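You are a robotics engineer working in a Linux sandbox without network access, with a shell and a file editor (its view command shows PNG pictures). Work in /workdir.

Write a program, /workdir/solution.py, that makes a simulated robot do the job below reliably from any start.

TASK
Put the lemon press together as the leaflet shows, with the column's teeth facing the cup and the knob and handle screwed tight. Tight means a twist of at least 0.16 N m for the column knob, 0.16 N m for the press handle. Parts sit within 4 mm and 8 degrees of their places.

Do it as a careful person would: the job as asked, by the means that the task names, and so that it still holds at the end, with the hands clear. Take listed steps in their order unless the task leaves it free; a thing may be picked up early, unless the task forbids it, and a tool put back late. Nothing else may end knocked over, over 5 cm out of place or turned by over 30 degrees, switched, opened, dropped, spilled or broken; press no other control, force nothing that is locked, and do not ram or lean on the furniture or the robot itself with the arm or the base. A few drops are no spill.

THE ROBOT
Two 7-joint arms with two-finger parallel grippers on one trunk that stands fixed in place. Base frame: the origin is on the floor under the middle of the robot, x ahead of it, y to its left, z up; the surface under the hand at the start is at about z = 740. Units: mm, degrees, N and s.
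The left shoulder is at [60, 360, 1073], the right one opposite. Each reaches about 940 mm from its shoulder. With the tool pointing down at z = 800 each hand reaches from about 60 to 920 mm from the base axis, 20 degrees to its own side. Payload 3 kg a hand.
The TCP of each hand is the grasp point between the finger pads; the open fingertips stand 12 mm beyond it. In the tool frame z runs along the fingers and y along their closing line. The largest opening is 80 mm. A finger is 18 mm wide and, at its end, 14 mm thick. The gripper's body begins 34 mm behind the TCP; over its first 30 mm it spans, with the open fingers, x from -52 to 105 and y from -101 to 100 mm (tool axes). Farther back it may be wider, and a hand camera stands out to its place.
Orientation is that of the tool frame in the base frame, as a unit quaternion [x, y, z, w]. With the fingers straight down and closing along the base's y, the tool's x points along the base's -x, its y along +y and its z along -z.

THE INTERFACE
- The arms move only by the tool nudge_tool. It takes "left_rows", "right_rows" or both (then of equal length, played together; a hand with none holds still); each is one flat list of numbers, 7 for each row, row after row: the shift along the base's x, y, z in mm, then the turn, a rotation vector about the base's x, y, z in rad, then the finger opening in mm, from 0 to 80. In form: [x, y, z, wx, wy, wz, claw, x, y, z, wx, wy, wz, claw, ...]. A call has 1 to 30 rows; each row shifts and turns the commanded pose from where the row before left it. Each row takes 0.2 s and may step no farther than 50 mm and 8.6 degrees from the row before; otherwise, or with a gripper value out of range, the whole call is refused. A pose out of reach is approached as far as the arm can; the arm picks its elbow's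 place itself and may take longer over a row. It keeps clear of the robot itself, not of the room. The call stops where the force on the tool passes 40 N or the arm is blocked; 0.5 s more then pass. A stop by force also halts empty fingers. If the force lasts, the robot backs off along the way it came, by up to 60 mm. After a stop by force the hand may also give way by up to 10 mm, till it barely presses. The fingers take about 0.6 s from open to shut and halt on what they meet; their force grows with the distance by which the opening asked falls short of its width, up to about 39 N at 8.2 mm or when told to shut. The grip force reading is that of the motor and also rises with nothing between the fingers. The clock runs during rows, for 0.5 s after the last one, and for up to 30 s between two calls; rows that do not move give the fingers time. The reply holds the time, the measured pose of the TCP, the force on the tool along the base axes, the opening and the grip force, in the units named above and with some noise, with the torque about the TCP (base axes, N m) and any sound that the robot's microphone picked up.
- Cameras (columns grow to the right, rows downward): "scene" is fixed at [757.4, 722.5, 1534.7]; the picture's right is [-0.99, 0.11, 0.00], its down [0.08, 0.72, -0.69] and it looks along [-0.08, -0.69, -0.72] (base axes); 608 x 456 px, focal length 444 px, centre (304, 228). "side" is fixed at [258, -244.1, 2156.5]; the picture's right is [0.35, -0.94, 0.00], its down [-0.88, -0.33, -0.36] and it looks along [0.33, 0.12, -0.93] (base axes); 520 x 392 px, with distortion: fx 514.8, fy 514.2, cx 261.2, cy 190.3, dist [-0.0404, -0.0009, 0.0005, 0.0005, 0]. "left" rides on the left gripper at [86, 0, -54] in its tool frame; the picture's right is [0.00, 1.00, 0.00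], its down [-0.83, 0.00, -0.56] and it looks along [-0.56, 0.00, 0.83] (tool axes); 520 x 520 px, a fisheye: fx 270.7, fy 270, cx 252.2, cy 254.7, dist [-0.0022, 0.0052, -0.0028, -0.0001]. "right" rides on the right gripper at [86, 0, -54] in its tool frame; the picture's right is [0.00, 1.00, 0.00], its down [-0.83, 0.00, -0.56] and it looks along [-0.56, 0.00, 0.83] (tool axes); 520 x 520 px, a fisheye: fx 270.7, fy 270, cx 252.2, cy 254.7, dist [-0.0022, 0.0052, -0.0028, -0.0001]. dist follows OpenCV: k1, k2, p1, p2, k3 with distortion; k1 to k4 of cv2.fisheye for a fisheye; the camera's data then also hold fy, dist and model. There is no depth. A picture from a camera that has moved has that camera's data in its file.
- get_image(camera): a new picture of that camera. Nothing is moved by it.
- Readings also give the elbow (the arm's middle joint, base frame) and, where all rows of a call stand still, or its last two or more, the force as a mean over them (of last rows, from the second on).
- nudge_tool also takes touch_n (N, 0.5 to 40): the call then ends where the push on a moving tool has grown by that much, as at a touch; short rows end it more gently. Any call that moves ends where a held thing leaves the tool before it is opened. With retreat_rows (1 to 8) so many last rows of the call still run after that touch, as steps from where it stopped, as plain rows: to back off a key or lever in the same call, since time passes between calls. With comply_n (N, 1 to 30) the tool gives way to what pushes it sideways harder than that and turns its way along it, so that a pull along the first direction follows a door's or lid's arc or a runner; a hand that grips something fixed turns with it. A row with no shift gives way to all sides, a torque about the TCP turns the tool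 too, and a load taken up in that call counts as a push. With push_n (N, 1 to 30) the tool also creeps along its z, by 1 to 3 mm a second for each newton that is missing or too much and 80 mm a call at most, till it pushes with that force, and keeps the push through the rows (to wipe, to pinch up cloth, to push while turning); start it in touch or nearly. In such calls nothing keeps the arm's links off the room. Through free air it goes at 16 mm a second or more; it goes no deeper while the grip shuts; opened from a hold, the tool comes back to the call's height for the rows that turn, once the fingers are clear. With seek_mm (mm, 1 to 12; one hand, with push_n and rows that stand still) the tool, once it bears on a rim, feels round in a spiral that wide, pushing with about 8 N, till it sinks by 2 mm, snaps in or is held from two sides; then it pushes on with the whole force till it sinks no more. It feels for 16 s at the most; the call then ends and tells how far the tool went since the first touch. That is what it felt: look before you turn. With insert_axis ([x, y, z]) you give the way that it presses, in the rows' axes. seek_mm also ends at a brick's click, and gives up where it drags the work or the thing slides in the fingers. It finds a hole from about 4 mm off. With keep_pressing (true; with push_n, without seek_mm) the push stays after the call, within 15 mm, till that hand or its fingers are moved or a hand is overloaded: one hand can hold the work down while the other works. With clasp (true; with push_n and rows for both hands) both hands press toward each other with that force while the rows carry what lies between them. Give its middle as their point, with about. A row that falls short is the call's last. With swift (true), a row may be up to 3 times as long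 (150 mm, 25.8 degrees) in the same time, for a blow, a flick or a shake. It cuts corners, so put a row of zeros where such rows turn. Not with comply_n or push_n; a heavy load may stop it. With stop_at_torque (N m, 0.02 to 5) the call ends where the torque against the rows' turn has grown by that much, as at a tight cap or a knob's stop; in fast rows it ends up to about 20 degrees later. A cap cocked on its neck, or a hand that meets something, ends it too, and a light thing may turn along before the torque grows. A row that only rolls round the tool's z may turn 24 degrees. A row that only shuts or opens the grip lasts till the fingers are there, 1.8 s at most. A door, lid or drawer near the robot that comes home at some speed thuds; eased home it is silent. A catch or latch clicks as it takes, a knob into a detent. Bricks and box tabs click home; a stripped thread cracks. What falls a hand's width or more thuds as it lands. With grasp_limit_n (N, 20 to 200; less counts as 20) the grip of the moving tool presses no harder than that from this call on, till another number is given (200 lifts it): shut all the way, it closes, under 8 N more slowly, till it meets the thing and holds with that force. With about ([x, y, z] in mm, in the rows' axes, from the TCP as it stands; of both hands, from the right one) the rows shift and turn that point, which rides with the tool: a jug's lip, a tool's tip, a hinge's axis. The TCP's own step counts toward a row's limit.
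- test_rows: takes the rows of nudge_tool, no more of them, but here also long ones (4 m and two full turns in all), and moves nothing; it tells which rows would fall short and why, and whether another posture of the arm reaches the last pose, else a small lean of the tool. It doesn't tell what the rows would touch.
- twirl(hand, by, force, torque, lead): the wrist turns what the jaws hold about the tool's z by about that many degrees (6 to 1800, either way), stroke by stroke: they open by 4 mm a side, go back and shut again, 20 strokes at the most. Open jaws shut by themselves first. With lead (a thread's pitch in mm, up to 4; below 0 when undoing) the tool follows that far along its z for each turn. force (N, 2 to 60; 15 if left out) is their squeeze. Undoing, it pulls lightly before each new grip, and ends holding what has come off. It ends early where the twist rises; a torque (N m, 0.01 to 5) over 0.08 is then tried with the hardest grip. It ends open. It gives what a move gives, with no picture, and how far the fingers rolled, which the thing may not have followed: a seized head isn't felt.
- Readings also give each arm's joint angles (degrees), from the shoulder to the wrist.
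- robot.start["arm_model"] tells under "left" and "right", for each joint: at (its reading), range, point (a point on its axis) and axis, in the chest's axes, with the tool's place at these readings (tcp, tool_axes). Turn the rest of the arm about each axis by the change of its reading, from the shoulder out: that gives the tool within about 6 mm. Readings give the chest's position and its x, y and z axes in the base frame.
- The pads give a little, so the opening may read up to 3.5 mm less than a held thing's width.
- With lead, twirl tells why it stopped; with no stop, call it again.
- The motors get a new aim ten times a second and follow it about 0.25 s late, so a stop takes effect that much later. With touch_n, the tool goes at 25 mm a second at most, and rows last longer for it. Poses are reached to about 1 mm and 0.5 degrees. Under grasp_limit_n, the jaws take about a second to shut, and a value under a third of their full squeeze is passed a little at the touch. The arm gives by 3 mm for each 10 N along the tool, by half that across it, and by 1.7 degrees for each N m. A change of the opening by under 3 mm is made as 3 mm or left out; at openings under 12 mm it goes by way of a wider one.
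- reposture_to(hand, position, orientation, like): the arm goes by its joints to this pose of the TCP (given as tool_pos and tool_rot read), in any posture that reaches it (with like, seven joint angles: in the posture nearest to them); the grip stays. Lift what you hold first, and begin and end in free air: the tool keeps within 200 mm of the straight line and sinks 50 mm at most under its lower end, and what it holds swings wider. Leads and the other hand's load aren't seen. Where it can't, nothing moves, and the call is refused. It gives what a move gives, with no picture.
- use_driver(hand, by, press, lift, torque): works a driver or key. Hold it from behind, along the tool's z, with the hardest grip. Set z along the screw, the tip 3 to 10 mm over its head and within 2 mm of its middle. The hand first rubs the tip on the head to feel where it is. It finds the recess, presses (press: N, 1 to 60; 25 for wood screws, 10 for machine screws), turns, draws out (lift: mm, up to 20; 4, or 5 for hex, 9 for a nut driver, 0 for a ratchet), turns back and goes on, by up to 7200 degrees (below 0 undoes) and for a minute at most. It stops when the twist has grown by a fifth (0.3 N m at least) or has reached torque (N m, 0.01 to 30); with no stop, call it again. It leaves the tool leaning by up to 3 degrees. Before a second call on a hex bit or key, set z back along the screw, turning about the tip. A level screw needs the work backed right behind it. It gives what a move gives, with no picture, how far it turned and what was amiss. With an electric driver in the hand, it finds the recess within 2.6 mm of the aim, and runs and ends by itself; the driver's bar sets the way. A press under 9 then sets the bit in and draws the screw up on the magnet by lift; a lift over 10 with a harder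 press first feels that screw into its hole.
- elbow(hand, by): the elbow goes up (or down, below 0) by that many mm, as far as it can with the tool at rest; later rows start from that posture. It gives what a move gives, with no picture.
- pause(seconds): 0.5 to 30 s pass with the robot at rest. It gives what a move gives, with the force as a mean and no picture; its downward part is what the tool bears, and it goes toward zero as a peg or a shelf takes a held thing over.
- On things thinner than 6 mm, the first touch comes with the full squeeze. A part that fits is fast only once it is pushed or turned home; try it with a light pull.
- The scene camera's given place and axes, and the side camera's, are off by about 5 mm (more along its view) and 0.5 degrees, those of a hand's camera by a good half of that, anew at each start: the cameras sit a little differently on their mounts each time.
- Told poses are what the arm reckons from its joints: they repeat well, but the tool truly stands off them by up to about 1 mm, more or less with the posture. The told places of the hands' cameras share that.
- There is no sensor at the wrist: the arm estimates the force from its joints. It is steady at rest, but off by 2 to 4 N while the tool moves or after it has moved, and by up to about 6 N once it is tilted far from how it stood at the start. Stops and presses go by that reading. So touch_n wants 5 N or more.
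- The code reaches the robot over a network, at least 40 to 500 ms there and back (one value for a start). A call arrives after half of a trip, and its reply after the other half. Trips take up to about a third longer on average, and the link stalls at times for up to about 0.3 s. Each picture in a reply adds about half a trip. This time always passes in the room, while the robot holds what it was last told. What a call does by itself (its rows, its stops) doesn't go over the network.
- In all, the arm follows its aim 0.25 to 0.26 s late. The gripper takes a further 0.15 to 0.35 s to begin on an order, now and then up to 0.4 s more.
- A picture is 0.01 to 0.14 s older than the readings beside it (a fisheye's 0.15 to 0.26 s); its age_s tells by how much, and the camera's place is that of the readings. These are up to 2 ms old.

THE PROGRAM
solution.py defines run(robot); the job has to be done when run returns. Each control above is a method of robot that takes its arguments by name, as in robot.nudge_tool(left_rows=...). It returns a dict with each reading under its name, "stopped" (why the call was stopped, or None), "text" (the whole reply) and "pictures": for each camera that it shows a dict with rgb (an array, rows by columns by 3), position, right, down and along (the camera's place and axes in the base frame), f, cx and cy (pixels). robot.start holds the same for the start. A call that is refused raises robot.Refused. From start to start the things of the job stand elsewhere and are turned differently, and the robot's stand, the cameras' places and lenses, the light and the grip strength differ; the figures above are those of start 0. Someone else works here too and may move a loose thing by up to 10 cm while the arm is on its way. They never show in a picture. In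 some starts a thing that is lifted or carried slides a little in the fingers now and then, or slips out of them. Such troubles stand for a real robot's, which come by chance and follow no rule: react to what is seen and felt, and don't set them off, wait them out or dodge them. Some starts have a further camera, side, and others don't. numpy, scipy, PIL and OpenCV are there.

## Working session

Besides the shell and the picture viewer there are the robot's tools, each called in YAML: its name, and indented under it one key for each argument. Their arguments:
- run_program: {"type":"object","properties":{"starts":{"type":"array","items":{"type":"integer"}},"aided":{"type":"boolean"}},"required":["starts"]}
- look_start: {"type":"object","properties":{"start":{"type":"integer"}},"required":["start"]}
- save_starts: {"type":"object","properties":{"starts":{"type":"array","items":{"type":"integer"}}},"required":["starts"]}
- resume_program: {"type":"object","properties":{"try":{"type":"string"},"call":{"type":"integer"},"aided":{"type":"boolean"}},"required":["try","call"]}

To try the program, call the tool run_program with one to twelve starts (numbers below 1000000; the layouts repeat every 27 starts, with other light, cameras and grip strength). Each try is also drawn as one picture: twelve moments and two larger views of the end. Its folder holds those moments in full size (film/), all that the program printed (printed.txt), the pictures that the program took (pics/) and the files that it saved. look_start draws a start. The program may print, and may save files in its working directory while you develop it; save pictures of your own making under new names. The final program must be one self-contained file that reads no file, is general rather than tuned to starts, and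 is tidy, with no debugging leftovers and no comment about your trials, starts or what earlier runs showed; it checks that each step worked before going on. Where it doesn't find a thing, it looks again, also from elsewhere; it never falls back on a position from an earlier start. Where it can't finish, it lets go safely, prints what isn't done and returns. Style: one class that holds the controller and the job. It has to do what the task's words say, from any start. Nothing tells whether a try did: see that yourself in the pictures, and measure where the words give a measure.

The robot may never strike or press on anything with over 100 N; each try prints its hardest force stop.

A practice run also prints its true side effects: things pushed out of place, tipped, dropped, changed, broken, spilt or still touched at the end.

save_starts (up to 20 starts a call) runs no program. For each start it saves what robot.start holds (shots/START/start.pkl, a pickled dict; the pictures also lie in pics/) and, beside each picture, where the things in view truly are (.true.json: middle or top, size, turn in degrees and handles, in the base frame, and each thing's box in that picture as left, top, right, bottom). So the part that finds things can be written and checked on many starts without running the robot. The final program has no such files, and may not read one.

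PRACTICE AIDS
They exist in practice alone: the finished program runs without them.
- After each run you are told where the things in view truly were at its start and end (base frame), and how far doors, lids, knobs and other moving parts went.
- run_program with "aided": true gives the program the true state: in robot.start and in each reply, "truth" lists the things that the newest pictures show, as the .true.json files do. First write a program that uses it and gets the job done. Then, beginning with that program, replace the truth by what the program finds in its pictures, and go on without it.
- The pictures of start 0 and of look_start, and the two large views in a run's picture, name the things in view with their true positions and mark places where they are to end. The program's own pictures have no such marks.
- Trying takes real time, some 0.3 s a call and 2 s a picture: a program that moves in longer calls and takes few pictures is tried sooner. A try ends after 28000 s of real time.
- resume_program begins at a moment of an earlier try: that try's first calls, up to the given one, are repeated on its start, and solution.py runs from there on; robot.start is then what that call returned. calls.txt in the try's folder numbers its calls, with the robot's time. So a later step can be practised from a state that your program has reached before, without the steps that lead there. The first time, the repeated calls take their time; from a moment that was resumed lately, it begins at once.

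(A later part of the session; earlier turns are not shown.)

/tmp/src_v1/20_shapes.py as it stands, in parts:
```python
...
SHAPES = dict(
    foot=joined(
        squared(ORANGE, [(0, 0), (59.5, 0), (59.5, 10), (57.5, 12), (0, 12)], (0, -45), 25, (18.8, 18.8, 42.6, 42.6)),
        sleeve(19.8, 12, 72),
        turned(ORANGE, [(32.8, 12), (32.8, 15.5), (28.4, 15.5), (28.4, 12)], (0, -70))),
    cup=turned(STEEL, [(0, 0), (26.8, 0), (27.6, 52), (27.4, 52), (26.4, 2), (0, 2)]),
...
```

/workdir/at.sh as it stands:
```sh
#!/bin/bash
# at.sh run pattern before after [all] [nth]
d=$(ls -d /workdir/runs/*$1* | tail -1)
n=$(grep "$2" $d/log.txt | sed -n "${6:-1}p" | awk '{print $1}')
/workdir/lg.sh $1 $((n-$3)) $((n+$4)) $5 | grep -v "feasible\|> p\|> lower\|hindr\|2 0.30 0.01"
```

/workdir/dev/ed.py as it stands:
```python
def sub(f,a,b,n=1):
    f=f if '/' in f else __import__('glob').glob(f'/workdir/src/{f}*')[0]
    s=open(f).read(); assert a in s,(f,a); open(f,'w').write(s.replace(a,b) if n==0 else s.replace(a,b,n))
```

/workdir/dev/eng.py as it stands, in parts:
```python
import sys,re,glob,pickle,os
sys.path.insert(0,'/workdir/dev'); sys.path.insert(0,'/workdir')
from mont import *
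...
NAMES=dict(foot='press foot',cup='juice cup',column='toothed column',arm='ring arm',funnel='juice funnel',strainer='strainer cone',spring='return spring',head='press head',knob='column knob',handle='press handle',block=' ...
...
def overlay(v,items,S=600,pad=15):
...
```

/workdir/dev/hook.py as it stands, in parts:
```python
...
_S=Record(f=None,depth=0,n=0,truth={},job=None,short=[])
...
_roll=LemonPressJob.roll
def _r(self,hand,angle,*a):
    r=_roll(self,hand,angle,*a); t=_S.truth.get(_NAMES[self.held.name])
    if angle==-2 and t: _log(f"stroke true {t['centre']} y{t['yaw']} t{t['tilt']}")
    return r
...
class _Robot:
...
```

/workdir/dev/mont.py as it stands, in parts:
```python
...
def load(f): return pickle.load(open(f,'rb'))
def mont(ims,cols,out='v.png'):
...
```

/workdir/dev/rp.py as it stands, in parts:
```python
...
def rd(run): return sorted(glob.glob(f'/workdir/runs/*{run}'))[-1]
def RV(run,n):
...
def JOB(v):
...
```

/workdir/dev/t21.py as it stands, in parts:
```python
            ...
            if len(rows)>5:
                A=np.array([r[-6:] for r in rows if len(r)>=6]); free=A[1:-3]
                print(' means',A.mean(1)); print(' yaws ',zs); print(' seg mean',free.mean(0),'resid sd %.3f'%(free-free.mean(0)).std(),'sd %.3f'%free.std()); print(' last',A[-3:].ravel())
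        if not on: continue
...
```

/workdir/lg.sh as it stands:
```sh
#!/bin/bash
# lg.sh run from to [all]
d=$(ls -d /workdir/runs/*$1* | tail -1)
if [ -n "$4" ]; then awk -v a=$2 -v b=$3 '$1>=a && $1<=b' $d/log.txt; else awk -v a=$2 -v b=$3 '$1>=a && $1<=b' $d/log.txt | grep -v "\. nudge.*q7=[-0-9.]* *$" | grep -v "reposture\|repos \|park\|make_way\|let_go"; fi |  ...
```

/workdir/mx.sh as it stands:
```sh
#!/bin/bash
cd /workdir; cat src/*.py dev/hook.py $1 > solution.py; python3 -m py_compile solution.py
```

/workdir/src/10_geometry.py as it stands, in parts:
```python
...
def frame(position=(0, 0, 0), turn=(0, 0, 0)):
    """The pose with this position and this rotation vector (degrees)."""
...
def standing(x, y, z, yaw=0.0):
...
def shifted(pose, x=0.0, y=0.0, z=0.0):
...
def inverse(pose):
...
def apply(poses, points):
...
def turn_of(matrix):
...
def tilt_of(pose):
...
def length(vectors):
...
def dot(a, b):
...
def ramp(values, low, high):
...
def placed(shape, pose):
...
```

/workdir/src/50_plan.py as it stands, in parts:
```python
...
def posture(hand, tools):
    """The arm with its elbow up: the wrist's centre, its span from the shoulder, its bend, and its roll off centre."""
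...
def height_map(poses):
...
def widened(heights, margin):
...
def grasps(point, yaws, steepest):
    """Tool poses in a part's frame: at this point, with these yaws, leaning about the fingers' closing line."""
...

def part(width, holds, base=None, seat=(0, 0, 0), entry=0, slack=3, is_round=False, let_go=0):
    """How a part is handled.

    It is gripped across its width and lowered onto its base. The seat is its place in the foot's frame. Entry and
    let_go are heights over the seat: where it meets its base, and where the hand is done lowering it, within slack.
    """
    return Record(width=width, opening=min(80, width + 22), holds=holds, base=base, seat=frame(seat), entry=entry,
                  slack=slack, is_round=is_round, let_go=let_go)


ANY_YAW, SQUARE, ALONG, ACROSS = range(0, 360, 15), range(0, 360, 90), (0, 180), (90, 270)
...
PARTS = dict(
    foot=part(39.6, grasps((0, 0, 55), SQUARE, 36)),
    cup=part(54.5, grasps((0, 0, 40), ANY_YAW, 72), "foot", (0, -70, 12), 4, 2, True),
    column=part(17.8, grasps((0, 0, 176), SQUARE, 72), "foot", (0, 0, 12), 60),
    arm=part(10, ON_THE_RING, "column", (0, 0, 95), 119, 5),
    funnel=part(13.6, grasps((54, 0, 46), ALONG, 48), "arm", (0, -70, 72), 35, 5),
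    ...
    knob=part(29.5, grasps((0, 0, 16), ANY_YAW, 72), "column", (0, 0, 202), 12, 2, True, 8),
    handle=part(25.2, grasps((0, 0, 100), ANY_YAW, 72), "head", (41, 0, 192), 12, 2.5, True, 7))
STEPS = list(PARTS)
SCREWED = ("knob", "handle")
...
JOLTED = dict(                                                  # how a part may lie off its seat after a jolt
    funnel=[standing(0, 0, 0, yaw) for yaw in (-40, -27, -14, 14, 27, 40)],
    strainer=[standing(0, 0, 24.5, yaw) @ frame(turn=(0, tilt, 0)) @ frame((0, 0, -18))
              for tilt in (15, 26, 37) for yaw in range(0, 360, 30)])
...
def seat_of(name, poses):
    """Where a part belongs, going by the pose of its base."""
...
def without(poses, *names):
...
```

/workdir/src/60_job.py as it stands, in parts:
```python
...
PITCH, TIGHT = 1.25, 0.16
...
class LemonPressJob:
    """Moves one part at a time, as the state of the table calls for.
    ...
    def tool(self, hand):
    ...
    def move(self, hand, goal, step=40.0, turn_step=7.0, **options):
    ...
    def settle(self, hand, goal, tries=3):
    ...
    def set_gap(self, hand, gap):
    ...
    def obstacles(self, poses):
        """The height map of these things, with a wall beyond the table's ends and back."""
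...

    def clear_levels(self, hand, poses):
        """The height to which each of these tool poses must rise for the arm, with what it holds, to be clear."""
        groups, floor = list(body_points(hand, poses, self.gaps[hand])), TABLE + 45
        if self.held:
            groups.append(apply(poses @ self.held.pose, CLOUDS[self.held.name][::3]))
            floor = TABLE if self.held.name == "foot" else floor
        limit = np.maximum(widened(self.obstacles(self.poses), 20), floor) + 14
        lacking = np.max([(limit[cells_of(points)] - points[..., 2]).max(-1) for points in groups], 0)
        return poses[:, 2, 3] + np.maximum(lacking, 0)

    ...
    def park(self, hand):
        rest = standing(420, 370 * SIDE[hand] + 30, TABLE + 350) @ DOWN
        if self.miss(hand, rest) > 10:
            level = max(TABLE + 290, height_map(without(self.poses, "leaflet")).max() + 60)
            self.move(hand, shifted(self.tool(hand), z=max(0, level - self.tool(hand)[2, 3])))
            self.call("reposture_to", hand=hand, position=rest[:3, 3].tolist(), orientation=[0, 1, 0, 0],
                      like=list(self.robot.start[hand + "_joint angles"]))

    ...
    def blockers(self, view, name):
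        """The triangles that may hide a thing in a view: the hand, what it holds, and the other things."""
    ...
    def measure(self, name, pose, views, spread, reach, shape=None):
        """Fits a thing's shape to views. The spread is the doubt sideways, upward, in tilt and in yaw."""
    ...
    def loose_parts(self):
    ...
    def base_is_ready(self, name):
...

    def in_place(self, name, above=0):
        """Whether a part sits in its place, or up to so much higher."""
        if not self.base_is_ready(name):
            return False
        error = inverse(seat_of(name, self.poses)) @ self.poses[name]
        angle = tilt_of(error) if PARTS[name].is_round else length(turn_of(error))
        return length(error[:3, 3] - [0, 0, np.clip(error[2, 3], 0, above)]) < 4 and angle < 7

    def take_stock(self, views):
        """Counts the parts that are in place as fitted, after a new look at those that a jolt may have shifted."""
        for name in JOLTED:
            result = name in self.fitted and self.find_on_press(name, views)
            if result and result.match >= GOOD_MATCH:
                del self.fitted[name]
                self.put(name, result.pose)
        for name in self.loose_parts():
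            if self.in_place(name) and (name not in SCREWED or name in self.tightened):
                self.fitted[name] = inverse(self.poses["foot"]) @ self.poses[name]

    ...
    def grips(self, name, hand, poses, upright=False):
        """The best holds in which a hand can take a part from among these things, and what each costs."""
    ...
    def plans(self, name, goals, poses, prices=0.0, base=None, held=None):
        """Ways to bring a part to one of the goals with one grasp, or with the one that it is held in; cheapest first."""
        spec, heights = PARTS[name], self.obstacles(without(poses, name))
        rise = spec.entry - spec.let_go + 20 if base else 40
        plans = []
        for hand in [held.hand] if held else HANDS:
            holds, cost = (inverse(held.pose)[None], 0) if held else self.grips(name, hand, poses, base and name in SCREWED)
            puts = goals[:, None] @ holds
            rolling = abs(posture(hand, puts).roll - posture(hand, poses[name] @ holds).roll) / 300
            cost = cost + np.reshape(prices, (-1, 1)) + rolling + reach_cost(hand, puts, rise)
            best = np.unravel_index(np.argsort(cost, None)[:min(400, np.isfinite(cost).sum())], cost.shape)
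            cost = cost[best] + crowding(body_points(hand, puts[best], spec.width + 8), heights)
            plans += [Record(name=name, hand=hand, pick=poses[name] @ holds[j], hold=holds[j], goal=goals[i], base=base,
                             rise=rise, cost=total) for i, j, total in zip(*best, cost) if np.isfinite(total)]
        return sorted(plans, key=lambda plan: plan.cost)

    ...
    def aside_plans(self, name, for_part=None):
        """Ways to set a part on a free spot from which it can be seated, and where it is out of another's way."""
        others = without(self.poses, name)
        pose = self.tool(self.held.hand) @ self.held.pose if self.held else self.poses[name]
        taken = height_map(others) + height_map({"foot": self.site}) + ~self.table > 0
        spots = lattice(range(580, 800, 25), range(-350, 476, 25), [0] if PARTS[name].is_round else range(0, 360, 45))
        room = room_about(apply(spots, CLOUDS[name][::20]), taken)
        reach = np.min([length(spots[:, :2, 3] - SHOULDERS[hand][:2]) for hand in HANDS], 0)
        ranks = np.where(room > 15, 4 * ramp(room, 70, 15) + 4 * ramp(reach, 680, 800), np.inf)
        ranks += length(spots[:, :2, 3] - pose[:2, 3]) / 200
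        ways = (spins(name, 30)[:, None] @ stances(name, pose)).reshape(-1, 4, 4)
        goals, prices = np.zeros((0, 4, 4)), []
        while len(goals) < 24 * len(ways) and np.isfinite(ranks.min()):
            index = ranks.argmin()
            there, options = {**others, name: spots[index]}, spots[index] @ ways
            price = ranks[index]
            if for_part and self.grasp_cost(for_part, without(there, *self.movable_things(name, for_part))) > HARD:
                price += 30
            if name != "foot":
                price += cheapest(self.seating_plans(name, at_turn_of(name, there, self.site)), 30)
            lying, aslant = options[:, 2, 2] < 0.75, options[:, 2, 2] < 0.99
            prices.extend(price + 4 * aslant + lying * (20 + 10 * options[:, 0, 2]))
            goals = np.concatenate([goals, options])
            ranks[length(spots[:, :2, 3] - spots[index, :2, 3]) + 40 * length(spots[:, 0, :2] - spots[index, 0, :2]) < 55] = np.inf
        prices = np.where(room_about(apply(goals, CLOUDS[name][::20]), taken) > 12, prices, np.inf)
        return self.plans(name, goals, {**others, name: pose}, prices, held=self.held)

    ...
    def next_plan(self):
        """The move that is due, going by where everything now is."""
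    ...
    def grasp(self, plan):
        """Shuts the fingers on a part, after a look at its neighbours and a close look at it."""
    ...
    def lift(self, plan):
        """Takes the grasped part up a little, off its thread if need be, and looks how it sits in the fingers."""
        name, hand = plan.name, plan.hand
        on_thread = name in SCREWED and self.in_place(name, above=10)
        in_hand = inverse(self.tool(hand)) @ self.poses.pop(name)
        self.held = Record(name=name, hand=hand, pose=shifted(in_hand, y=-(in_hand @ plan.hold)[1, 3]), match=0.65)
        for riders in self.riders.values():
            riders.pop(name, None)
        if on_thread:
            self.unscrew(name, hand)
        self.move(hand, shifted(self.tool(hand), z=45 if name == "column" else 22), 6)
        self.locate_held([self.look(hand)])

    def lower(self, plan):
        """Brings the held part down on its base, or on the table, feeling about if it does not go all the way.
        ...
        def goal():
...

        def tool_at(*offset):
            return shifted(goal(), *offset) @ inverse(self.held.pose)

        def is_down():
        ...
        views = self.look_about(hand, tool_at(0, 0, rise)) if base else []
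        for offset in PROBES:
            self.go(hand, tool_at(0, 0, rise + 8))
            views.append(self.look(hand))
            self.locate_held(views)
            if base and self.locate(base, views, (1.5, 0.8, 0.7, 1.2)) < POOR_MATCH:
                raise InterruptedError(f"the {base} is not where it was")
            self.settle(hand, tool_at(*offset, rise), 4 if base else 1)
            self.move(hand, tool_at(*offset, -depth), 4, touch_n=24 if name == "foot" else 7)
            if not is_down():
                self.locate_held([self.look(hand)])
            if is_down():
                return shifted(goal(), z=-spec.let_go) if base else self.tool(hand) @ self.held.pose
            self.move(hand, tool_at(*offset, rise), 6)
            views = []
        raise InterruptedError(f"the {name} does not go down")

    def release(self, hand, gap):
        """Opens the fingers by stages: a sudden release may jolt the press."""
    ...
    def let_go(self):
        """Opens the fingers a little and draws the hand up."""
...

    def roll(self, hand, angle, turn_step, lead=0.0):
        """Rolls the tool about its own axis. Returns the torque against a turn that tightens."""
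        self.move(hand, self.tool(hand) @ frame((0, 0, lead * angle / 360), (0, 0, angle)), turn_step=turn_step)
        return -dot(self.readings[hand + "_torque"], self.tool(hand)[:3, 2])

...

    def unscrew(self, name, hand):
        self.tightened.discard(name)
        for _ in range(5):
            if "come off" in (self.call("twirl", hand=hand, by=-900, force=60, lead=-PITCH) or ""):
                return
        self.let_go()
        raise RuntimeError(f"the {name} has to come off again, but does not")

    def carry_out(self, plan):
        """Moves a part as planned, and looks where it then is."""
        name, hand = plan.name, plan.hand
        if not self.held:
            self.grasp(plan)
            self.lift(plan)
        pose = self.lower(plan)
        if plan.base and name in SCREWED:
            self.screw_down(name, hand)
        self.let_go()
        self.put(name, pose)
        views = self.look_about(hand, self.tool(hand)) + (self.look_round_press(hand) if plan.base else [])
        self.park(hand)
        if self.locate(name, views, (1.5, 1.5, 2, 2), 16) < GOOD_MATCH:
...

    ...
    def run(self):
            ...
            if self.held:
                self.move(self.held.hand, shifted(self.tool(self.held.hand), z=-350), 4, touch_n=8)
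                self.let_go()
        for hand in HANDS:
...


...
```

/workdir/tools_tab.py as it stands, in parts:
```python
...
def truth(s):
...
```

```bash
cd /workdir; W=200 ./at.sh 036_start38 "screw_down handle" 6 11 all | grep -v "fit m"; python3 dev/t20.py 036_start38 > /dev/null; grep -B8 "< screw_down" runs/036_start38/log.txt | tail -9 | cut -c1-130
```

```text
 568 1071.5 . nudge l (683.7,-31.8,1061.5 y-174.1 t2.6) g25.0/44 F[-0.7, 0.7, 0.1] T[-0.01, 0.07, -0.09] q7=-140.3 
 569 1071.5 locate_held [v564 v566 v569] = None inhand [ -0.6 -0.4 100.5] world(683.5,-36.1,961.1 y-99.2 t2.5) ERR(-0.4,-0.5,0.8 y-0) truetilt 2 z960.0
 569 1071.5 locate head [v564 v566 v569] [1.50 0.80 0.70 1.20] = 0.77 (723.1,-23.1,898.7 y-159.5 t2.0) ERR(0.5,0.6,1.2 y0) truetilt 2 z894.0
 570 1073.6 . nudge l (683.7,-32.6,1053.9 y-174.6 t2.3) g25.0/44 F[-1.0, -0.1, -0.1] T[0.1, -0.05, 0.01] q7=-140.4 
 571 1074.8 . nudge l (684.2,-33.0,1052.5 y-174.7 t1.9) g25.0/44 F[-1.1, 2.3, -0.4] T[-0.15, -0.03, 0.01] q7=-140.3 
 572 1076.0 . nudge l (684.2,-33.0,1053.6 y-174.6 t1.9) g25.0/44 F[-1.5, 1.8, -0.6] T[-0.11, -0.08, -0.02] q7=-140.3 
 573 1077.9 . nudge l (684.0,-32.3,1043.7 y-174.1 t2.3) g25.0/45 F[-1.1, 1.6, 1.7] T[-0.12, 0.04, 0.02] q7=-140.0 {'touch_n': 7} STOP row 5 (left hand): TOUCH
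 574 1079.7 . pause l (684.0,-32.3,1043.6 y-174.1 t2.3) g25.0/44 F[-1.1, 1.7, 1.6] T[-0.13, 0.05, 0.01] q7=-140.0 {'seconds': 1} 
 574 1079.7 < lower = (684.5,-35.9,934.0 y-99.5 t2.0) 
 574 1079.7 > screw_down handle left
 575 1085.5 . nudge l (683.9,-32.4,1044.6 y12.5 t2.2) g25.0/44 F[-3.1, 1.0, 1.4] T[-0.13, 0.35, -0.15] q7=38.4 
 576 1086.5 . nudge l (684.0,-32.2,1044.6 y12.5 t2.2) g25.0/43 F[-3.0, 1.0, 1.9] T[-0.13, 0.37, -0.13] q7=38.4 
 577 1088.5 . nudge l (684.1,-32.2,1044.1 y-17.0 t2.1) g25.0/43 F[-2.7, 0.7, 0.6] T[0.08, 0.39, -0.09] q7=10.3 
 578 1090.5 . nudge l (684.0,-32.1,1044.2 y-47.5 t2.2) g25.0/44 F[-2.0, 1.5, 0.3] T[0.04, 0.19, -0.02] q7=-18.6 
 579 1092.6 . nudge l (684.3,-31.6,1043.3 y-76.8 t2.4) g25.0/44 F[-3.1, 1.8, -0.6] T[0.16, 0.02, 0.01] q7=-47.2 
 580 1094.6 . nudge l (684.6,-31.9,1043.8 y-106.8 t2.4) g25.0/44 F[-1.1, 1.0, 1.1] T[0.18, 0.21, -0.06] q7=-75.7 
 581 1096.6 . nudge l (684.3,-31.9,1043.1 y-136.7 t2.4) g25.0/44 F[-0.8, 0.4, 1.0] T[-0.03, 0.01, -0.01] q7=-103.9 
 582 1098.6 . nudge l (684.4,-32.1,1043.4 y-166.8 t2.3) g25.0/44 F[-0.6, 1.1, -0.6] T[0.05, 0.05, 0.01] q7=-132.5 
 583 1100.0 . nudge l (684.6,-32.0,1043.6 y-164.9 t2.3) g25.0/44 F[-2.0, 0.4, 0.3] T[0.06, -0.11, 0.05] q7=-130.7 
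 583 1100.0 stroke true [684.0, -34.0, 1001.0] y-90.0 t2
 584 1101.5 . nudge l (684.6,-32.1,1043.2 y-164.9 t2.3) g25.3/14 F[-2.1, 0.4, 0.2] T[0.06, -0.11, 0.04] q7=-130.7 
 585 1103.3 . nudge l (684.6,-32.0,1043.4 y-164.9 t2.3) g26.4/0 F[-2.1, 0.6, 1.2] T[0.06, -0.11, 0.06] q7=-130.7 
 685 1316.5     . nudge l (684.4,-33.4,1043.3 y-16.4 t1.6) g24.8/44 F[0.0, -3.0, 1.7] T[0.17, 0.13, 0.4] E[211, 1277] Q[39, 36, -1
 686 1318.5     . nudge l (684.0,-33.7,1043.6 y-46.8 t1.7) g24.8/44 F[-1.9, -1.3, 1.5] T[0.22, 0.04, 0.23] E[219, 1278] Q[35, 36, 
 687 1320.5     . nudge l (683.9,-33.7,1043.6 y-76.5 t1.7) g24.8/44 F[-6.0, -1.7, 0.6] T[0.03, -0.29, 0.31] E[225, 1277] Q[32, 36,
 688 1322.5     . nudge l (683.9,-32.4,1043.5 y-106.4 t2.1) g24.8/44 F[-3.0, 0.9, 0.8] T[-0.15, -0.18, 0.43] E[233, 1277] Q[28, 36
 689 1324.5     . nudge l (684.7,-32.1,1043.2 y-136.9 t1.8) g24.8/44 F[0.3, -0.3, 1.0] T[-0.09, 0.1, 0.28] E[236, 1277] Q[26, 36, 
 690 1326.5     . nudge l (684.5,-32.6,1043.2 y-166.7 t1.9) g24.8/44 F[4.5, -1.7, 1.0] T[0.01, 0.09, 0.34] E[242, 1276] Q[23, 37, 
 691 1327.9     . nudge l (683.7,-33.2,1042.9 y-165.3 t2.1) g24.8/45 F[-0.9, -0.8, 1.7] T[-0.27, -0.34, 0.02] E[243, 1277] Q[23, 3
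 691 1327.9     stroke true [682.0, -35.0, 991.0] y-93.0 t1
 691 1327.9   < screw_down = None 
```

```bash
cd /workdir; cat > /tmp/e.py <<'E'
import sys; sys.path.insert(0,'/workdir/dev')
from ed import sub
s=open('/workdir/src/60_job.py').read()
i=s.index('    def roll(self'); j=s.index('    def unscrew')
s=s[:i]+'''    def roll(self, hand, axis, angle, sink):
        """Rolls the tool clockwise about a thread's axis, and down it. Returns the torque against that turn."""
        self.move(hand, axis @ standing(0, 0, -sink, -angle) @ inverse(axis) @ self.tool(hand))
        return dot(self.readings[hand + "_torque"], axis[:3, 2])

    def screw_down(self, plan):
        """Runs the knob or the handle down its thread, stroke by stroke, till the twist passes TIGHT for a while.

        The torque reading is rough, so it counts from that of the first two turns, which are free.
        """
        name, hand, spec = plan.name, plan.hand, PARTS[plan.name]
        axis = self.tool(hand) @ self.held.pose
        axis = axis @ standing(0, 0, 0, 120 - posture(hand, axis @ plan.hold).roll)
        torques, excess = [], 0.0
        for _ in range(18):
            self.roll(hand, axis, 0, 1)
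            for _ in range(round((posture(hand, self.tool(hand)).roll + 120) / 30)):
                torques.append(self.roll(hand, axis, 30, PITCH / 12))
                excess = max(0, excess + torques[-1] - np.mean(torques[:24]) - TIGHT) * (len(torques) > 24)
                if excess > 0.5:
                    self.tightened.add(name)
                    break
            self.roll(hand, axis, -2, 1.5)                      # a column that hangs in the grip would drop and jolt
            if name in self.tightened:
                return
            self.release(hand, spec.width + 12)
            self.settle(hand, shifted(axis, z=-min(len(torques) * PITCH / 12, spec.let_go)) @ plan.hold)
            self.set_gap(hand, 0)

'''+s[j:]
open('/workdir/src/60_job.py','w').write(s)
sub('60','self.screw_down(name, hand)','self.screw_down(plan)')
sub('60','''            rolling = abs(posture(hand, puts).roll - posture(hand, poses[name] @ holds).roll) / 300
''','''            rolls = posture(hand, puts).roll
            rolling = abs(rolls - posture(hand, poses[name] @ holds).roll) / 300
            rolling += 12 * ramp(rolls, 60, -30) * bool(on_thread)      # the first stroke wants room
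''')
sub('60','''        plans = []
        for hand in [held.hand]''','''        plans, on_thread = [], base and name in SCREWED
        for hand in [held.hand]''')
sub('60','self.grips(name, hand, poses, base and name in SCREWED)','self.grips(name, hand, poses, on_thread)')
sub('60','''        on_thread = name in SCREWED and self.in_place(name, above=10)
''','''        on_thread = name in SCREWED and self.base_is_ready(name) and length(self.seat_error(name)[:3, 3]) < 20
''')
sub('60','''    def in_place(self, name, above=0):
        """Whether a part sits in its place, or up to so much higher."""
        if not self.base_is_ready(name):
            return False
        error = inverse(seat_of(name, self.poses)) @ self.poses[name]
        angle = tilt_of(error) if PARTS[name].is_round else length(turn_of(error))
        return length(error[:3, 3] - [0, 0, np.clip(error[2, 3], 0, above)]) < 4 and angle < 7
''','''    def seat_error(self, name):
        return inverse(seat_of(name, self.poses)) @ self.poses[name]

    def in_place(self, name):
        error = self.seat_error(name)
        return length(error[:3, 3]) < 4 and (tilt_of(error) if PARTS[name].is_round else length(turn_of(error))) < 7
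''')
sub('60','if self.in_place(name) and (name not in SCREWED','if self.base_is_ready(name) and self.in_place(name) and (name not in SCREWED')
sub('60','''    def clear_levels(self''','''    def things_about(self):
        """The things to keep clear of: those that are found, and a lost part where it may have stayed on the press."""
        due = [name for name in self.loose_parts() if self.base_is_ready(name) and not self.held]
        return {**{name: shifted(seat_of(name, self.poses), z=PARTS[name].entry) for name in due}, **self.poses}

    def clear_levels(self''')
sub('60','widened(self.obstacles(self.poses), 20)','widened(self.obstacles(self.things_about()), 20)')
sub('60','height_map(without(self.poses, "leaflet"))','height_map(without(self.things_about(), "leaflet"))')
sub('60','''        def tool_at(*offset):
            return shifted(goal(), *offset) @ inverse(self.held.pose)
''','''        def tool_at(*offset):                                   # the foot sags in the fingers, and the table rights it
            return shifted(goal(), *offset) @ (plan.hold if name == "foot" else inverse(self.held.pose))
''')
sub('60','touch_n=24 if name == "foot" else 7)\n            if not is_down():','touch_n=spec.touch)\n            if not base or not is_down():')
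sub('60','4, touch_n=8)\n                self.let_go()','4, touch_n=PARTS[self.held.name].touch)\n                self.let_go()')
sub('60','height_map({"foot": self.site}) + ~self.table','height_map(without({"foot": self.site}, name)) + ~self.table')
sub('50','is_round=False, let_go=0):','is_round=False, let_go=0, touch=7):')
sub('50','let_go=let_go)','let_go=let_go, touch=touch)')
sub('50','grasps((0, 0, 55), SQUARE, 36))','grasps((0, 0, 55), SQUARE, 36), touch=24)')
sub('50','12, 2.5, True, 7))','12, 2.5, True, 5.5))')
sub('/workdir/dev/hook.py','''def _r(self,hand,angle,*a):
    r=_roll(self,hand,angle,*a)''','''def _r(self,hand,axis,angle,*a):
    r=_roll(self,hand,axis,angle,*a)''')
E
python3 /tmp/e.py; grep -n "self.let_go()" -B4 src/60_job.py | sed -n 1,40p; grep -n "next_plan.*knob" runs/036_start31/log.txt | head -2 | cut -c1-100; sed -n 310,316p runs/036_start31/calls.txt | cut -c1-150
```

```text
649-        self.tightened.discard(name)
650-        for _ in range(5):
651-            if "come off" in (self.call("twirl", hand=hand, by=-900, force=60, lead=-PITCH) or ""):
652-                return
653:        self.let_go()
--
661-            self.lift(plan)
662-        pose = self.lower(plan)
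663-        if plan.base and name in SCREWED:
664-            self.screw_down(plan)
665:        self.let_go()
--
701-            print(f"Stopped: {trouble}. Not fitted: {', '.join(self.loose_parts())}.")
702-        with contextlib.suppress(InterruptedError):
703-            if self.held:
704-                self.move(self.held.hand, shifted(self.tool(self.held.hand), z=-350), 4, touch_n=PARTS[self.held.name].touch)
705:                self.let_go()
528: 314  572.8 next_plan  = <knob right cost 0.7 goal(699.0,23.5,950.1 y4.8 t0.8) hold(0.0,0.0,16.0
780: 515  975.9 next_plan  = <knob left cost 2.3 goal(655.0,175.0,740.0 y30.0 t0.0) hold(-0.0,0.0,16
310 567.9 s nudge_tool
311 568.2 s get_image
312 570.0 s nudge_tool
313 572.8 s reposture_to
314 578.7 s test_rows
315 583.7 s nudge_tool
316 584.0 s get_image
```

```bash
cd /workdir; cat > dev/prep.py <<'E'

def restore(J,path,fitted=(),gaps=80.0):
    d=_pk.load(open(path,'rb'))
    J.poses=d['poses']; J.mounts=d['mounts']; J.riders=d['riders']; J.fitted=J.riders['foot']; J.table=d['table']; J.site=d['site']
    J.tries=d['tries']; J.tightened=d['tightened']; J.gaps=d['gaps']; J.held=d['held']; _S.truth.update({k:v for k,v in d['truth'].items() if k not in _S.truth})
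    for n in fitted: J.fitted[n]=inverse(J.poses['foot'])@J.poses[n]
    if J.fitted: J.site=J.poses['foot']
E
cat dev/prep.py > dev/x2.py; cat >> dev/x2.py <<'E'
def run(robot):
    J=_S.job=LemonPressJob(_Robot(robot)); restore(J,'/workdir/runs/036_start31/v0311.pkl',['head'])
    plan=J.next_plan(); hand=plan.hand
    J.grasp(plan); J.lift(plan); J.lower(plan); axis=J.tool(hand)@J.held.pose
    J.screw_down(plan); print(J.tightened,_S.n,_S.short)
    axis=shifted(axis,z=-7)
    for k in range(40):
        J.release(hand,41.5)
        a=axis@standing(0,0,0,100-(k%4)*50-posture(hand,axis@plan.hold).roll)
        J.settle(hand,a@plan.hold); J.set_gap(hand,0); J.roll(hand,axis,0,1)
        J.roll(hand,axis,30,.1); J.roll(hand,axis,30,.1); J.roll(hand,axis,-2,1.5)
    J.let_go(); print(_S.short)
E
./mx.sh dev/x2.py
```

```text
(no output)
```

resume_program:
  try: "036_start31"
  call: 313
  aided: true

```text
start 31: the program ran to its end; ended at 1641 s after 630 calls; force stops 0; side effects: none; picture: runs/037_start31/film.png
truly, at the start (base frame, mm): press foot middle [690.0, 76.0, 776.0], turned -27.0 degrees; juice cup middle [701.0, 474.0, 766.0], turned 77.0 degrees; toothed column middle [772.0, 346.0, 847.0], turned -12.0 degrees; ring arm middle [626.0, 312.0, 753.0], turned 92.0 degrees; juice funnel middle [678.0, -299.0, 764.0], turned 152.0 degrees; strainer cone middle [883.0, 117.0, 758.0], turned -36.0 degrees; return spring middle [866.0, 346.0, 758.0], turned 80.0 degrees; press head middle [745.0, -109.0, 763.0], turned 109.0 degrees; column knob middle [610.0, -147.0, 750.0], turned -120.0 degrees; press handle middle [756.0, 273.0, 833.0], turned -102.0 degrees; drying block middle [765.0, 312.0, 764.0], turned -102.0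 degrees; press leaflet middle [948.0, -263.0, 873.0], turned -89.0 degrees
truly, at the end (base frame, mm): press foot middle [656.0, 31.0, 776.0], turned -100.0 degrees; juice cup middle [633.0, 35.0, 778.0], turned 37.0 degrees; toothed column middle [700.0, 23.0, 853.0], turned -100.0 degrees; ring arm middle [652.0, 32.0, 848.0], turned -100.0 degrees; juice funnel middle [630.0, 24.0, 836.0], turned -100.0 degrees; strainer cone middle [630.0, 36.0, 867.0], turned -46.0 degrees; return spring middle [699.0, 24.0, 880.0], turned 145.0 degrees; press head middle [656.0, 21.0, 920.0], turned -100.0 degrees; column knob middle [699.0, 23.0, 952.0], turned -115.0 degrees; press handle middle [756.0, 273.0, 833.0], turned -102.0 degrees; drying block middle [765.0, 312.0, 764.0], turned -102.0 degrees; press leaflet middle [948.0, -263.0, 873.0], turned -89.0 degrees
{'knob'} 198 []
[]
```

```bash
cd /workdir; python3 dev/t20.py 037_start31; sed -i 's/A=np.array(\[r\[-6:\] for r in rows if len(r)>=6\]); free=A\[1:-3\]/A=np.array([r[-8:] for r in rows if len(r)>=8]); free=A[1:-2]/; s/A\[-3:\].ravel())/sum(rows[-3:],[]))/' dev/t21.py; python3 dev/t21.py 037_start31 | tr -d "'"; W=130 ./lg.sh 037_start31 20 50 all | grep -v "fit m"
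```

```text
037_start31 (0.1,-0.1,0.0) (-0.4,0.8,-1.4) (0.4,0.1,-1.6) (-0.2,1.0,-2.0) (-0.3,0.3,-0.2) (0.5,0.3,-1.8) (-0.2,0.3,-1.8) (-0.1,0.1,0.0) (-0.6,0.4,-1.2) (0.1,-0.2,0.0) (0.1,-0.1,0.0) (-0.3,0.0,-0.1) (-0.3,0.0,-0.2) (0.2,0.0,-1.6) (0.1,-0.1,0.1) (0.0,-1.6,-2.0) (-0.2,0.1,-2.1) (0.7,0.7,-1.8) (0.3,-0.6,-1.2) (-0.2,-0.4,-1.8) (-0.4,-0.8,-2.5) (-0.2,-0.1,-1.5) (-0.3,-0.1,0.0) (0.0,-0.4,-1.4) (-0.1,0.0,-2.0) (0.1,-0.1,0.1) (-0.1,-0.4,-2.0) (0.1,-0.1,0.1) (-0.1,-0.5,-1.7) (0.0,0.0,0.0) (0.4,-0.2,-1.8) (-0.1,-0.3,-0.3) (-0.2,-0.2,-1.9) (-0.1,0.0,0.0) (0.2,-0.4,0.2) (0.2,-0.2,-1.8) (-0.2,0.0,-1.8) (0.1,-0.2,0.0) (0.1,-0.2,-1.7) (-0.1,-0.4,-2.0) (-0.3,-0.2,-1.5) (0.1,-0.1,0.0) (0.2,-0.1,-1.6) (0.2,-0.4,-1.2) (-0.1,0.1,0.0) (0.1,-0.2,0.0) (-0.1,-0.2,-2.2) (-0.1,-0.6,-2.5) (-0.1,0.1,-0.1) (-0.2,-0.6,-1.9) (0.5,0.0,-1.8)
037_start31 1 > screw_down <knob right cost 0.7 goal(699.0,23.5,950.1 y4.8 t0.8) hold(0.0,0.0,16.0 y135.0 t0.0)>
 means [-0.08 -0.02 -0.01 -0.04 -0.08 -0.02 -0.04 -0.05  0.15]
 yaws  [959/67, 958/-170, 957/-50, 957/72, 956/-160, 955/-38, 954/83, 953/-156, 953/-32, 952/-115, 952/-116]
 seg mean [ 0.   -0.04 -0.07 -0.03  0.03 -0.03 -0.03 -0.09] resid sd 0.088 sd 0.095
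 last [-0.03, 0.01, -0.03, -0.14, 0.03, -0.12, -0.01, -0.08, 0.12, -0.04, 0.34, 0.18, 0.23, 0.11, 0.08, 0.18, 0.34, 0.22]
 20 605.4 . nudge r (698.9,24.1,966.2 y140.2 t0.9) g28.8/26 F[-1.4, -2.1, 1.4] T[0.2, -0.12, 0.1] q7=-105.9 {'touch_n': 7} STOP ro
 21 607.1 . pause r (698.9,24.1,966.2 y140.3 t0.9) g28.8/26 F[-1.5, -2.1, 1.6] T[0.2, -0.13, 0.12] q7=-106.0 {'seconds': 1} 
 21 607.1 < lower = (698.7,24.1,941.3 y5.1 t0.8) 
 21 607.1 > screw_down <knob right cost 0.7 goal(699.0,23.5,950.1 y4.8 t0.8) hold(0.0,0.0,16.0 y135.0 t0.0)>
 22 608.3 . nudge r (698.8,24.1,966.2 y140.2 t0.9) g28.8/26 F[-1.3, -2.0, 3.7] T[0.18, -0.13, 0.1] q7=-105.9 
 23 610.3 . nudge r (698.8,24.4,966.2 y110.4 t1.1) g28.8/26 F[-2.5, -2.0, 4.1] T[0.12, -0.18, 0.18] q7=-77.5 
 24 612.4 . nudge r (699.0,24.1,966.1 y80.2 t1.0) g28.8/26 F[-2.9, -1.5, 3.5] T[0.26, -0.16, 0.25] q7=-49.0 
 25 614.4 . nudge r (698.7,24.6,966.0 y50.3 t1.1) g28.8/26 F[0.4, -0.3, 4.8] T[0.34, 0.16, -0.07] q7=-20.7 
 26 616.4 . nudge r (698.6,24.2,966.0 y20.4 t1.1) g28.8/26 F[-1.4, -1.9, 2.9] T[0.25, -0.13, -0.02] q7=7.6 
 27 618.4 . nudge r (698.7,24.0,965.9 y-9.6 t1.1) g28.8/26 F[-2.9, -1.6, 3.6] T[0.2, -0.2, 0.04] q7=35.4 
 28 620.4 . nudge r (698.7,24.0,965.8 y-39.9 t1.4) g28.8/26 F[-2.2, -1.3, 2.9] T[0.26, -0.16, 0.05] q7=64.2 
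 29 621.6 . nudge r (698.7,24.0,965.8 y-37.9 t1.5) g28.8/26 F[-1.6, -1.1, 4.3] T[0.03, -0.15, 0.01] q7=62.4 
 29 621.6 stroke true [699.0, 23.0, 959.0] y67.0 t1
 30 623.0 . nudge r (698.6,24.0,965.8 y-37.9 t1.4) g28.8/26 F[-0.8, -1.0, 0.2] T[0.06, -0.19, -0.09] q7=62.3 
 31 624.7 . nudge r (698.7,23.9,965.8 y-37.9 t1.5) g29.8/0 F[-0.8, -1.0, -0.2] T[0.04, -0.17, -0.06] q7=62.3 
 32 625.9 . nudge r (698.7,24.0,965.9 y-37.9 t1.5) g41.8/0 F[-0.6, -0.9, 0.0] T[0.05, -0.16, -0.06] q7=62.3 
 33 632.8 . nudge r (698.8,24.5,963.8 y169.0 t0.9) g41.8/0 F[-0.4, -1.5, -0.4] T[0.24, 0.05, -0.01] q7=-132.4 
 34 634.7 . nudge r (699.2,24.5,963.3 y-163.4 t1.1) g41.8/0 F[-0.1, -0.1, -0.8] T[0.22, -0.06, -0.06] q7=-158.2 
 35 635.9 . nudge r (698.4,24.1,966.4 y-164.0 t1.1) g41.8/0 F[-1.1, -1.0, -0.1] T[0.25, -0.01, -0.26] q7=-157.7 
 36 637.2 . nudge r (698.5,23.9,966.3 y-164.0 t1.1) g29.2/26 F[-1.2, -1.2, 0.2] T[0.32, -0.12, -0.18] q7=-157.7 
 37 638.5 . nudge r (698.5,24.0,966.3 y-164.0 t1.1) g29.2/26 F[-1.4, -1.0, 2.5] T[0.31, -0.12, -0.19] q7=-157.7 
 38 640.4 . nudge r (698.5,23.9,966.2 y166.0 t1.1) g29.2/26 F[-0.8, -2.0, 4.0] T[0.34, -0.09, -0.01] q7=-129.3 
 39 642.5 . nudge r (698.3,23.6,965.8 y136.2 t1.1) g29.2/26 F[-1.5, -1.2, 1.3] T[0.2, -0.34, -0.05] q7=-101.1 
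 40 644.5 . nudge r (698.7,24.5,965.8 y106.1 t1.1) g29.2/26 F[-0.3, -3.2, 0.6] T[0.16, -0.1, -0.05] q7=-73.2 
 41 646.5 . nudge r (698.7,24.5,965.7 y76.0 t1.0) g29.2/26 F[0.5, -2.7, 0.7] T[0.09, -0.06, -0.2] q7=-44.8 
 42 648.5 . nudge r (698.6,24.2,965.5 y46.1 t0.8) g29.2/26 F[4.9, 0.3, 0.9] T[0.12, 0.17, -0.07] q7=-16.5 
 43 650.5 . nudge r (698.7,24.3,965.4 y16.0 t0.9) g29.2/26 F[3.7, -1.4, -0.2] T[0.26, -0.09, -0.16] q7=11.9 
 44 652.5 . nudge r (698.7,24.4,965.3 y-14.1 t0.8) g29.2/26 F[3.7, -0.6, 1.5] T[0.06, -0.08, -0.14] q7=40.5 
 45 654.5 . nudge r (698.6,24.1,965.3 y-44.0 t1.0) g29.2/26 F[1.2, -2.4, 0.4] T[0.27, -0.12, 0.01] q7=68.1 
 46 655.7 . nudge r (698.7,24.3,965.3 y-41.9 t1.1) g29.2/26 F[1.1, -3.1, 3.1] T[0.08, -0.13, 0.06] q7=66.2 
 46 655.7 stroke true [699.0, 24.0, 958.0] y-170.0 t1
 47 656.7 . nudge r (698.6,24.1,965.3 y-41.9 t1.1) g29.2/26 F[2.9, -1.2, 2.9] T[0.09, -0.13, 0.05] q7=66.2 
 48 658.6 . nudge r (698.2,24.9,963.9 y-41.9 t1.1) g30.2/0 F[-0.2, -2.1, 0.8] T[0.23, -0.12, 0.02] q7=66.2 
 49 660.0 . nudge r (698.3,24.9,964.0 y-41.9 t1.1) g41.2/0 F[-0.1, -2.0, 0.9] T[0.22, -0.12, 0.01] q7=66.2 
 50 666.8 . nudge r (697.8,23.9,963.7 y162.4 t0.7) g41.2/0 F[-1.5, -1.2, 0.3] T[0.17, -0.17, 0.14] q7=-126.1 
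```

```bash
cd /workdir/dev; grep -h "> take_stock" ../runs/036_start31/log.txt | awk '{$2="";print}' | tr -s ' ' | tr '\n' ';' | sed 's/> take_stock//g'; cat > t22.py <<'E'
from rp import *
import sys
ims=[]
for run,ids in (('036_start31',[504,506,508,510,512]),('036_start31',[715,717,719,721,723]),('036_start31',[1108,1110,1112,1114,1116])):
    for n in ids:
        try: v=RV(run,n)
        except: ims.append(np.zeros((280,280,3),np.uint8)); continue
        J=JOB(v); ims.append(overlay(v,[(placed(SHAPES['strainer'],seat_of('strainer',J.poses)),J.blockers(v,'strainer'))],280,30))
mont(ims,5,'/workdir/v.png')
E
python3 t22.py
```

```text
22  [v10 v20 v8 v4];86  [v76 v78 v80 v82 v84];126  [v116 v118 v120 v122 v124];164  [v154 v156 v158 v160 v162];200  [v190 v192 v194 v196 v198];237  [v227 v229 v231 v233 v235];274  [v264 v266 v268 v270 v272];313  [v302 v304 v307 v309 v311];514  [v504 v506 v508 v510 v512];610  [v608 v606 v604 v592];646  [v644 v642 v640 v628];686  [v684 v682 v680 v668];725  [v715 v717 v719 v721 v723];767  [v756 v758 v761 v763 v765];833  [v823 v825 v827 v829 v831];870  [v860 v862 v864 v866 v868];1118  [v1108 v1110 v1112 v1114 v1116];1218  [v1208 v1210 v1212 v1214 v1216];1259  [v1249 v1251 v1253 v1255 v1257];1298  [v1288 v1290 v1292 v1294 v1296];1501  [v1491 v1493 v1495 v1497 v1499];1560  [v1558 v1555 v1553 v1541];1608  [v1605 v1603 v1601 v1591];
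```

View /workdir/v.png

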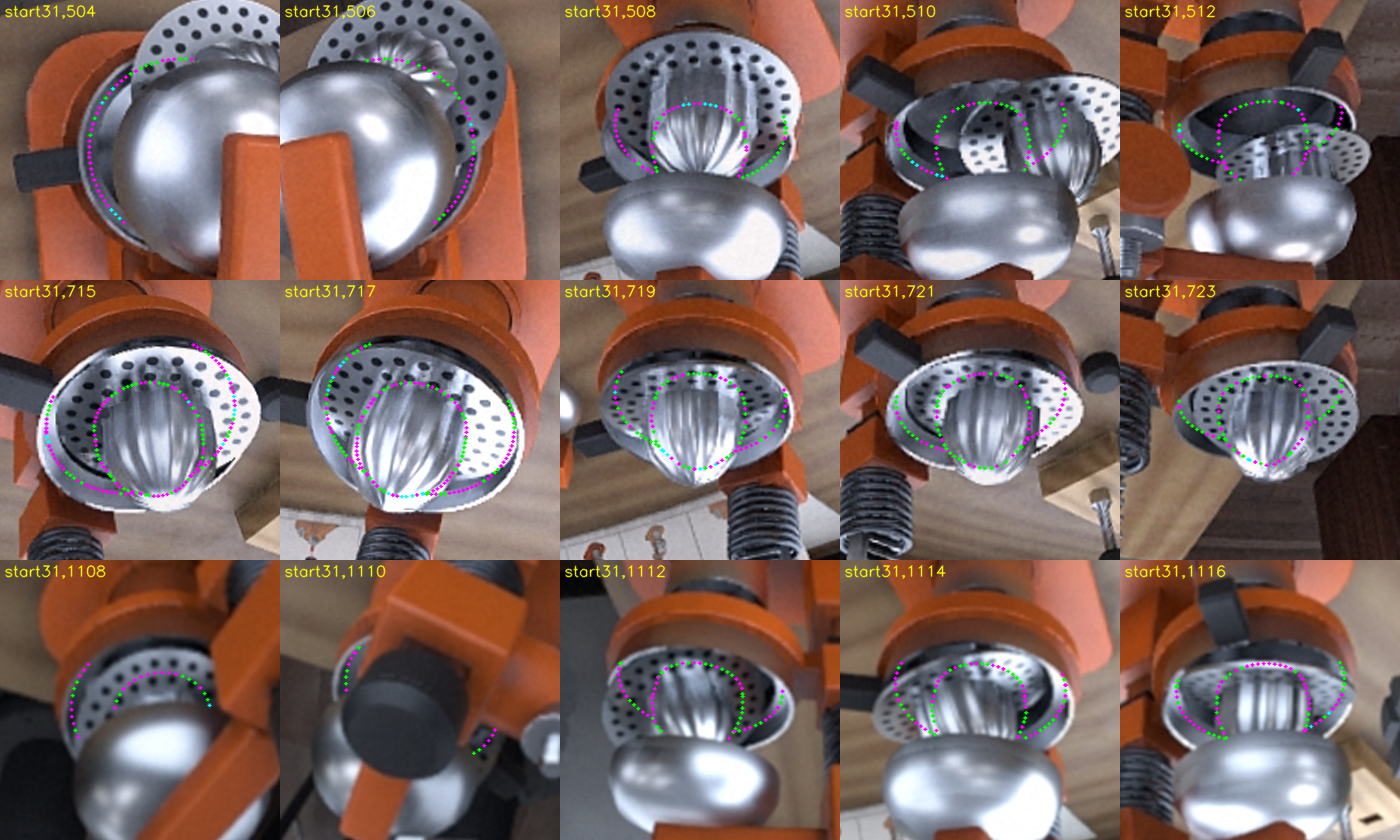

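```bash
cd /workdir/dev; cat > t23.py <<'E'
from rp import *
import re,sys
def groups(run):
    L=open(rd(run)+'/log.txt').read()
    for m in re.finditer(r'> take_stock \[(.*?)\]',L): yield [int(x[1:]) for x in m.group(1).split()]
H=dict(seat=[np.eye(4)],tip=JOLTED['strainer'][:36],
  edge=[standing(0,0,6,yaw)@frame((-4,0,0),(0,14,0)) for yaw in range(0,360,30)],
  rim=[standing(0,0,11,yaw)@frame((r,0,0)) for r,n in((3,90),(12,45),(20,24),(28,18)) for yaw in range(0,360,n)])
for run in sys.argv[1:]:
  for ids in groups(run):
    V=[RV(run,n) for n in ids]; v=max(V,key=lambda v:int(v.id.split(',')[1])); J=JOB(v); t=v.truth[NAMES['strainer']]
    if t['centre'][2]<850 or 'funnel' not in J.poses: continue
    seat=seat_of('strainer',J.poses); out=[]
    for k,hs in H.items():
        rs=[J.measure('strainer',seat@h,V,*(((1.5,2.5,2,2),16) if k=='seat' else ((3,1.5,4,5),10))) for h in hs]
        far=[r for r in rs if k=='seat' or tilt_of(inverse(seat)@r.pose)>7 or length((inverse(seat)@r.pose)[:3,3])>4.5]
        r=max(far,key=lambda r:r.match); c=apply(r.pose,np.array([[0,0,18.]]))[0]
        out.append(f"{k} {r.match:.2f} e{length(c-t['centre']):.0f} t{tilt_of(r.pose):.0f}")
    print(run[-2:],ids[0],'H' if 'head' in J.poses and J.poses['head'][2,3]>850 else ' ','true z',t['centre'][2],'t',t['tilt'],'|',' | '.join(out),flush=True)
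E
export OMP_NUM_THREADS=1; (python3 t23.py 036_start31 > /tmp/a.txt &  python3 t23.py 036_start27 036_start38 031_start31 > /tmp/b.txt; wait); cat /tmp/a.txt /tmp/b.txt
```

```text
31 227   true z 867.0 t 2 | seat 0.59 e2 t2 | tip 0.49 e4 t16 | edge 0.50 e4 t10 | rim 0.46 e12 t6
31 264   true z 867.0 t 2 | seat 0.64 e1 t2 | tip 0.56 e4 t17 | edge 0.55 e3 t17 | rim 0.51 e13 t7
31 302 H true z 867.0 t 2 | seat 0.69 e2 t2 | tip 0.63 e6 t8 | edge 0.62 e2 t13 | rim 0.59 e9 t3
31 504 H true z 877.0 t 2 | seat 0.48 e31 t2 | tip 0.59 e28 t9 | edge 0.59 e30 t10 | rim 0.77 e2 t2
31 608   true z 877.0 t 2 | seat 0.48 e34 t3 | tip 0.51 e32 t12 | edge 0.51 e32 t12 | rim 0.62 e1 t3
31 644   true z 877.0 t 2 | seat 0.49 e32 t3 | tip 0.54 e31 t11 | edge 0.53 e31 t11 | rim 0.64 e1 t3
31 684   true z 874.0 t 65 | seat 0.43 e12 t3 | tip 0.56 e4 t8 | edge 0.56 e4 t8 | rim 0.52 e6 t2
31 715   true z 873.0 t 14 | seat 0.54 e9 t3 | tip 0.68 e2 t14 | edge 0.68 e2 t14 | rim 0.56 e5 t3
31 756 H true z 873.0 t 14 | seat 0.52 e5 t2 | tip 0.65 e2 t13 | edge 0.71 e2 t13 | rim 0.58 e6 t4
31 823   true z 867.0 t 2 | seat 0.62 e2 t2 | tip 0.56 e4 t12 | edge 0.56 e4 t8 | rim 0.51 e13 t6
31 860 H true z 867.0 t 2 | seat 0.65 e2 t2 | tip 0.62 e6 t8 | edge 0.65 e6 t8 | rim 0.60 e12 t5
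31 1108 H true z 873.0 t 24 | seat 0.55 e8 t2 | tip 0.70 e1 t24 | edge 0.59 e3 t9 | rim 0.54 e7 t2
31 1208   true z 867.0 t 2 | seat 0.64 e1 t2 | tip 0.51 e4 t15 | edge 0.53 e3 t14 | rim 0.48 e12 t3
31 1249   true z 867.0 t 2 | seat 0.71 e2 t2 | tip 0.60 e3 t14 | edge 0.58 e4 t9 | rim 0.55 e12 t5
31 1288 H true z 867.0 t 2 | seat 0.69 e2 t2 | tip 0.64 e6 t10 | edge 0.64 e4 t7 | rim 0.62 e9 t6
31 1491 H true z 867.0 t 2 | seat 0.69 e1 t2 | tip 0.57 e6 t8 | edge 0.57 e6 t8 | rim 0.54 e12 t2
31 1558 H true z 869.0 t 0 | seat 0.68 e3 t2 | tip 0.65 e5 t8 | edge 0.64 e3 t8 | rim 0.64 e7 t3
31 1605 H true z 873.0 t 32 | seat 0.31 e54 t2 | tip 0.39 e51 t40 | edge 0.38 e56 t15 | rim 0.40 e24 t6
27 233   true z 867.0 t 2 | seat 0.68 e2 t2 | tip 0.55 e4 t14 | edge 0.56 e3 t9 | rim 0.50 e13 t3
27 272   true z 867.0 t 2 | seat 0.63 e2 t2 | tip 0.56 e4 t13 | edge 0.56 e3 t13 | rim 0.49 e13 t4
27 310 H true z 867.0 t 2 | seat 0.68 e2 t3 | tip 0.64 e6 t9 | edge 0.62 e3 t13 | rim 0.56 e12 t4
27 514 H true z 867.0 t 2 | seat 0.63 e2 t3 | tip 0.63 e6 t9 | edge 0.63 e6 t10 | rim 0.61 e12 t3
27 706 H true z 867.0 t 2 | seat 0.72 e2 t2 | tip 0.62 e5 t9 | edge 0.64 e5 t9 | rim 0.59 e12 t2
27 874 H true z 867.0 t 2 | seat 0.71 e2 t2 | tip 0.62 e7 t8 | edge 0.61 e6 t9 | rim 0.61 e9 t4
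38 276   true z 867.0 t 2 | seat 0.67 e2 t2 | tip 0.55 e5 t10 | edge 0.57 e3 t16 | rim 0.53 e14 t7
38 314   true z 867.0 t 2 | seat 0.75 e2 t1 | tip 0.57 e8 t14 | edge 0.57 e5 t8 | rim 0.54 e14 t6
38 351 H true z 867.0 t 2 | seat 0.67 e2 t2 | tip 0.61 e3 t12 | edge 0.55 e3 t11 | rim 0.56 e11 t5
38 541 H true z 867.0 t 2 | seat 0.70 e2 t2 | tip 0.62 e5 t11 | edge 0.61 e6 t15 | rim 0.62 e12 t3
38 697 H true z 868.0 t 1 | seat 0.63 e1 t1 | tip 0.63 e5 t10 | edge 0.65 e5 t9 | rim 0.62 e11 t6
31 243   true z 867.0 t 2 | seat 0.59 e2 t3 | tip 0.50 e4 t11 | edge 0.52 e3 t7 | rim 0.45 e12 t3
31 284   true z 867.0 t 2 | seat 0.71 e2 t2 | tip 0.54 e4 t10 | edge 0.54 e4 t10 | rim 0.50 e12 t1
31 334 H true z 867.0 t 2 | seat 0.68 e2 t2 | tip 0.59 e5 t8 | edge 0.59 e3 t17 | rim 0.59 e13 t5
31 498 H true z 873.0 t 21 | seat 0.55 e10 t5 | tip 0.75 e2 t21 | edge 0.75 e2 t21 | rim 0.60 e5 t4
31 610 H true z 873.0 t 20 | seat 0.51 e7 t3 | tip 0.66 e2 t20 | edge 0.65 e2 t19 | rim 0.55 e7 t3
```

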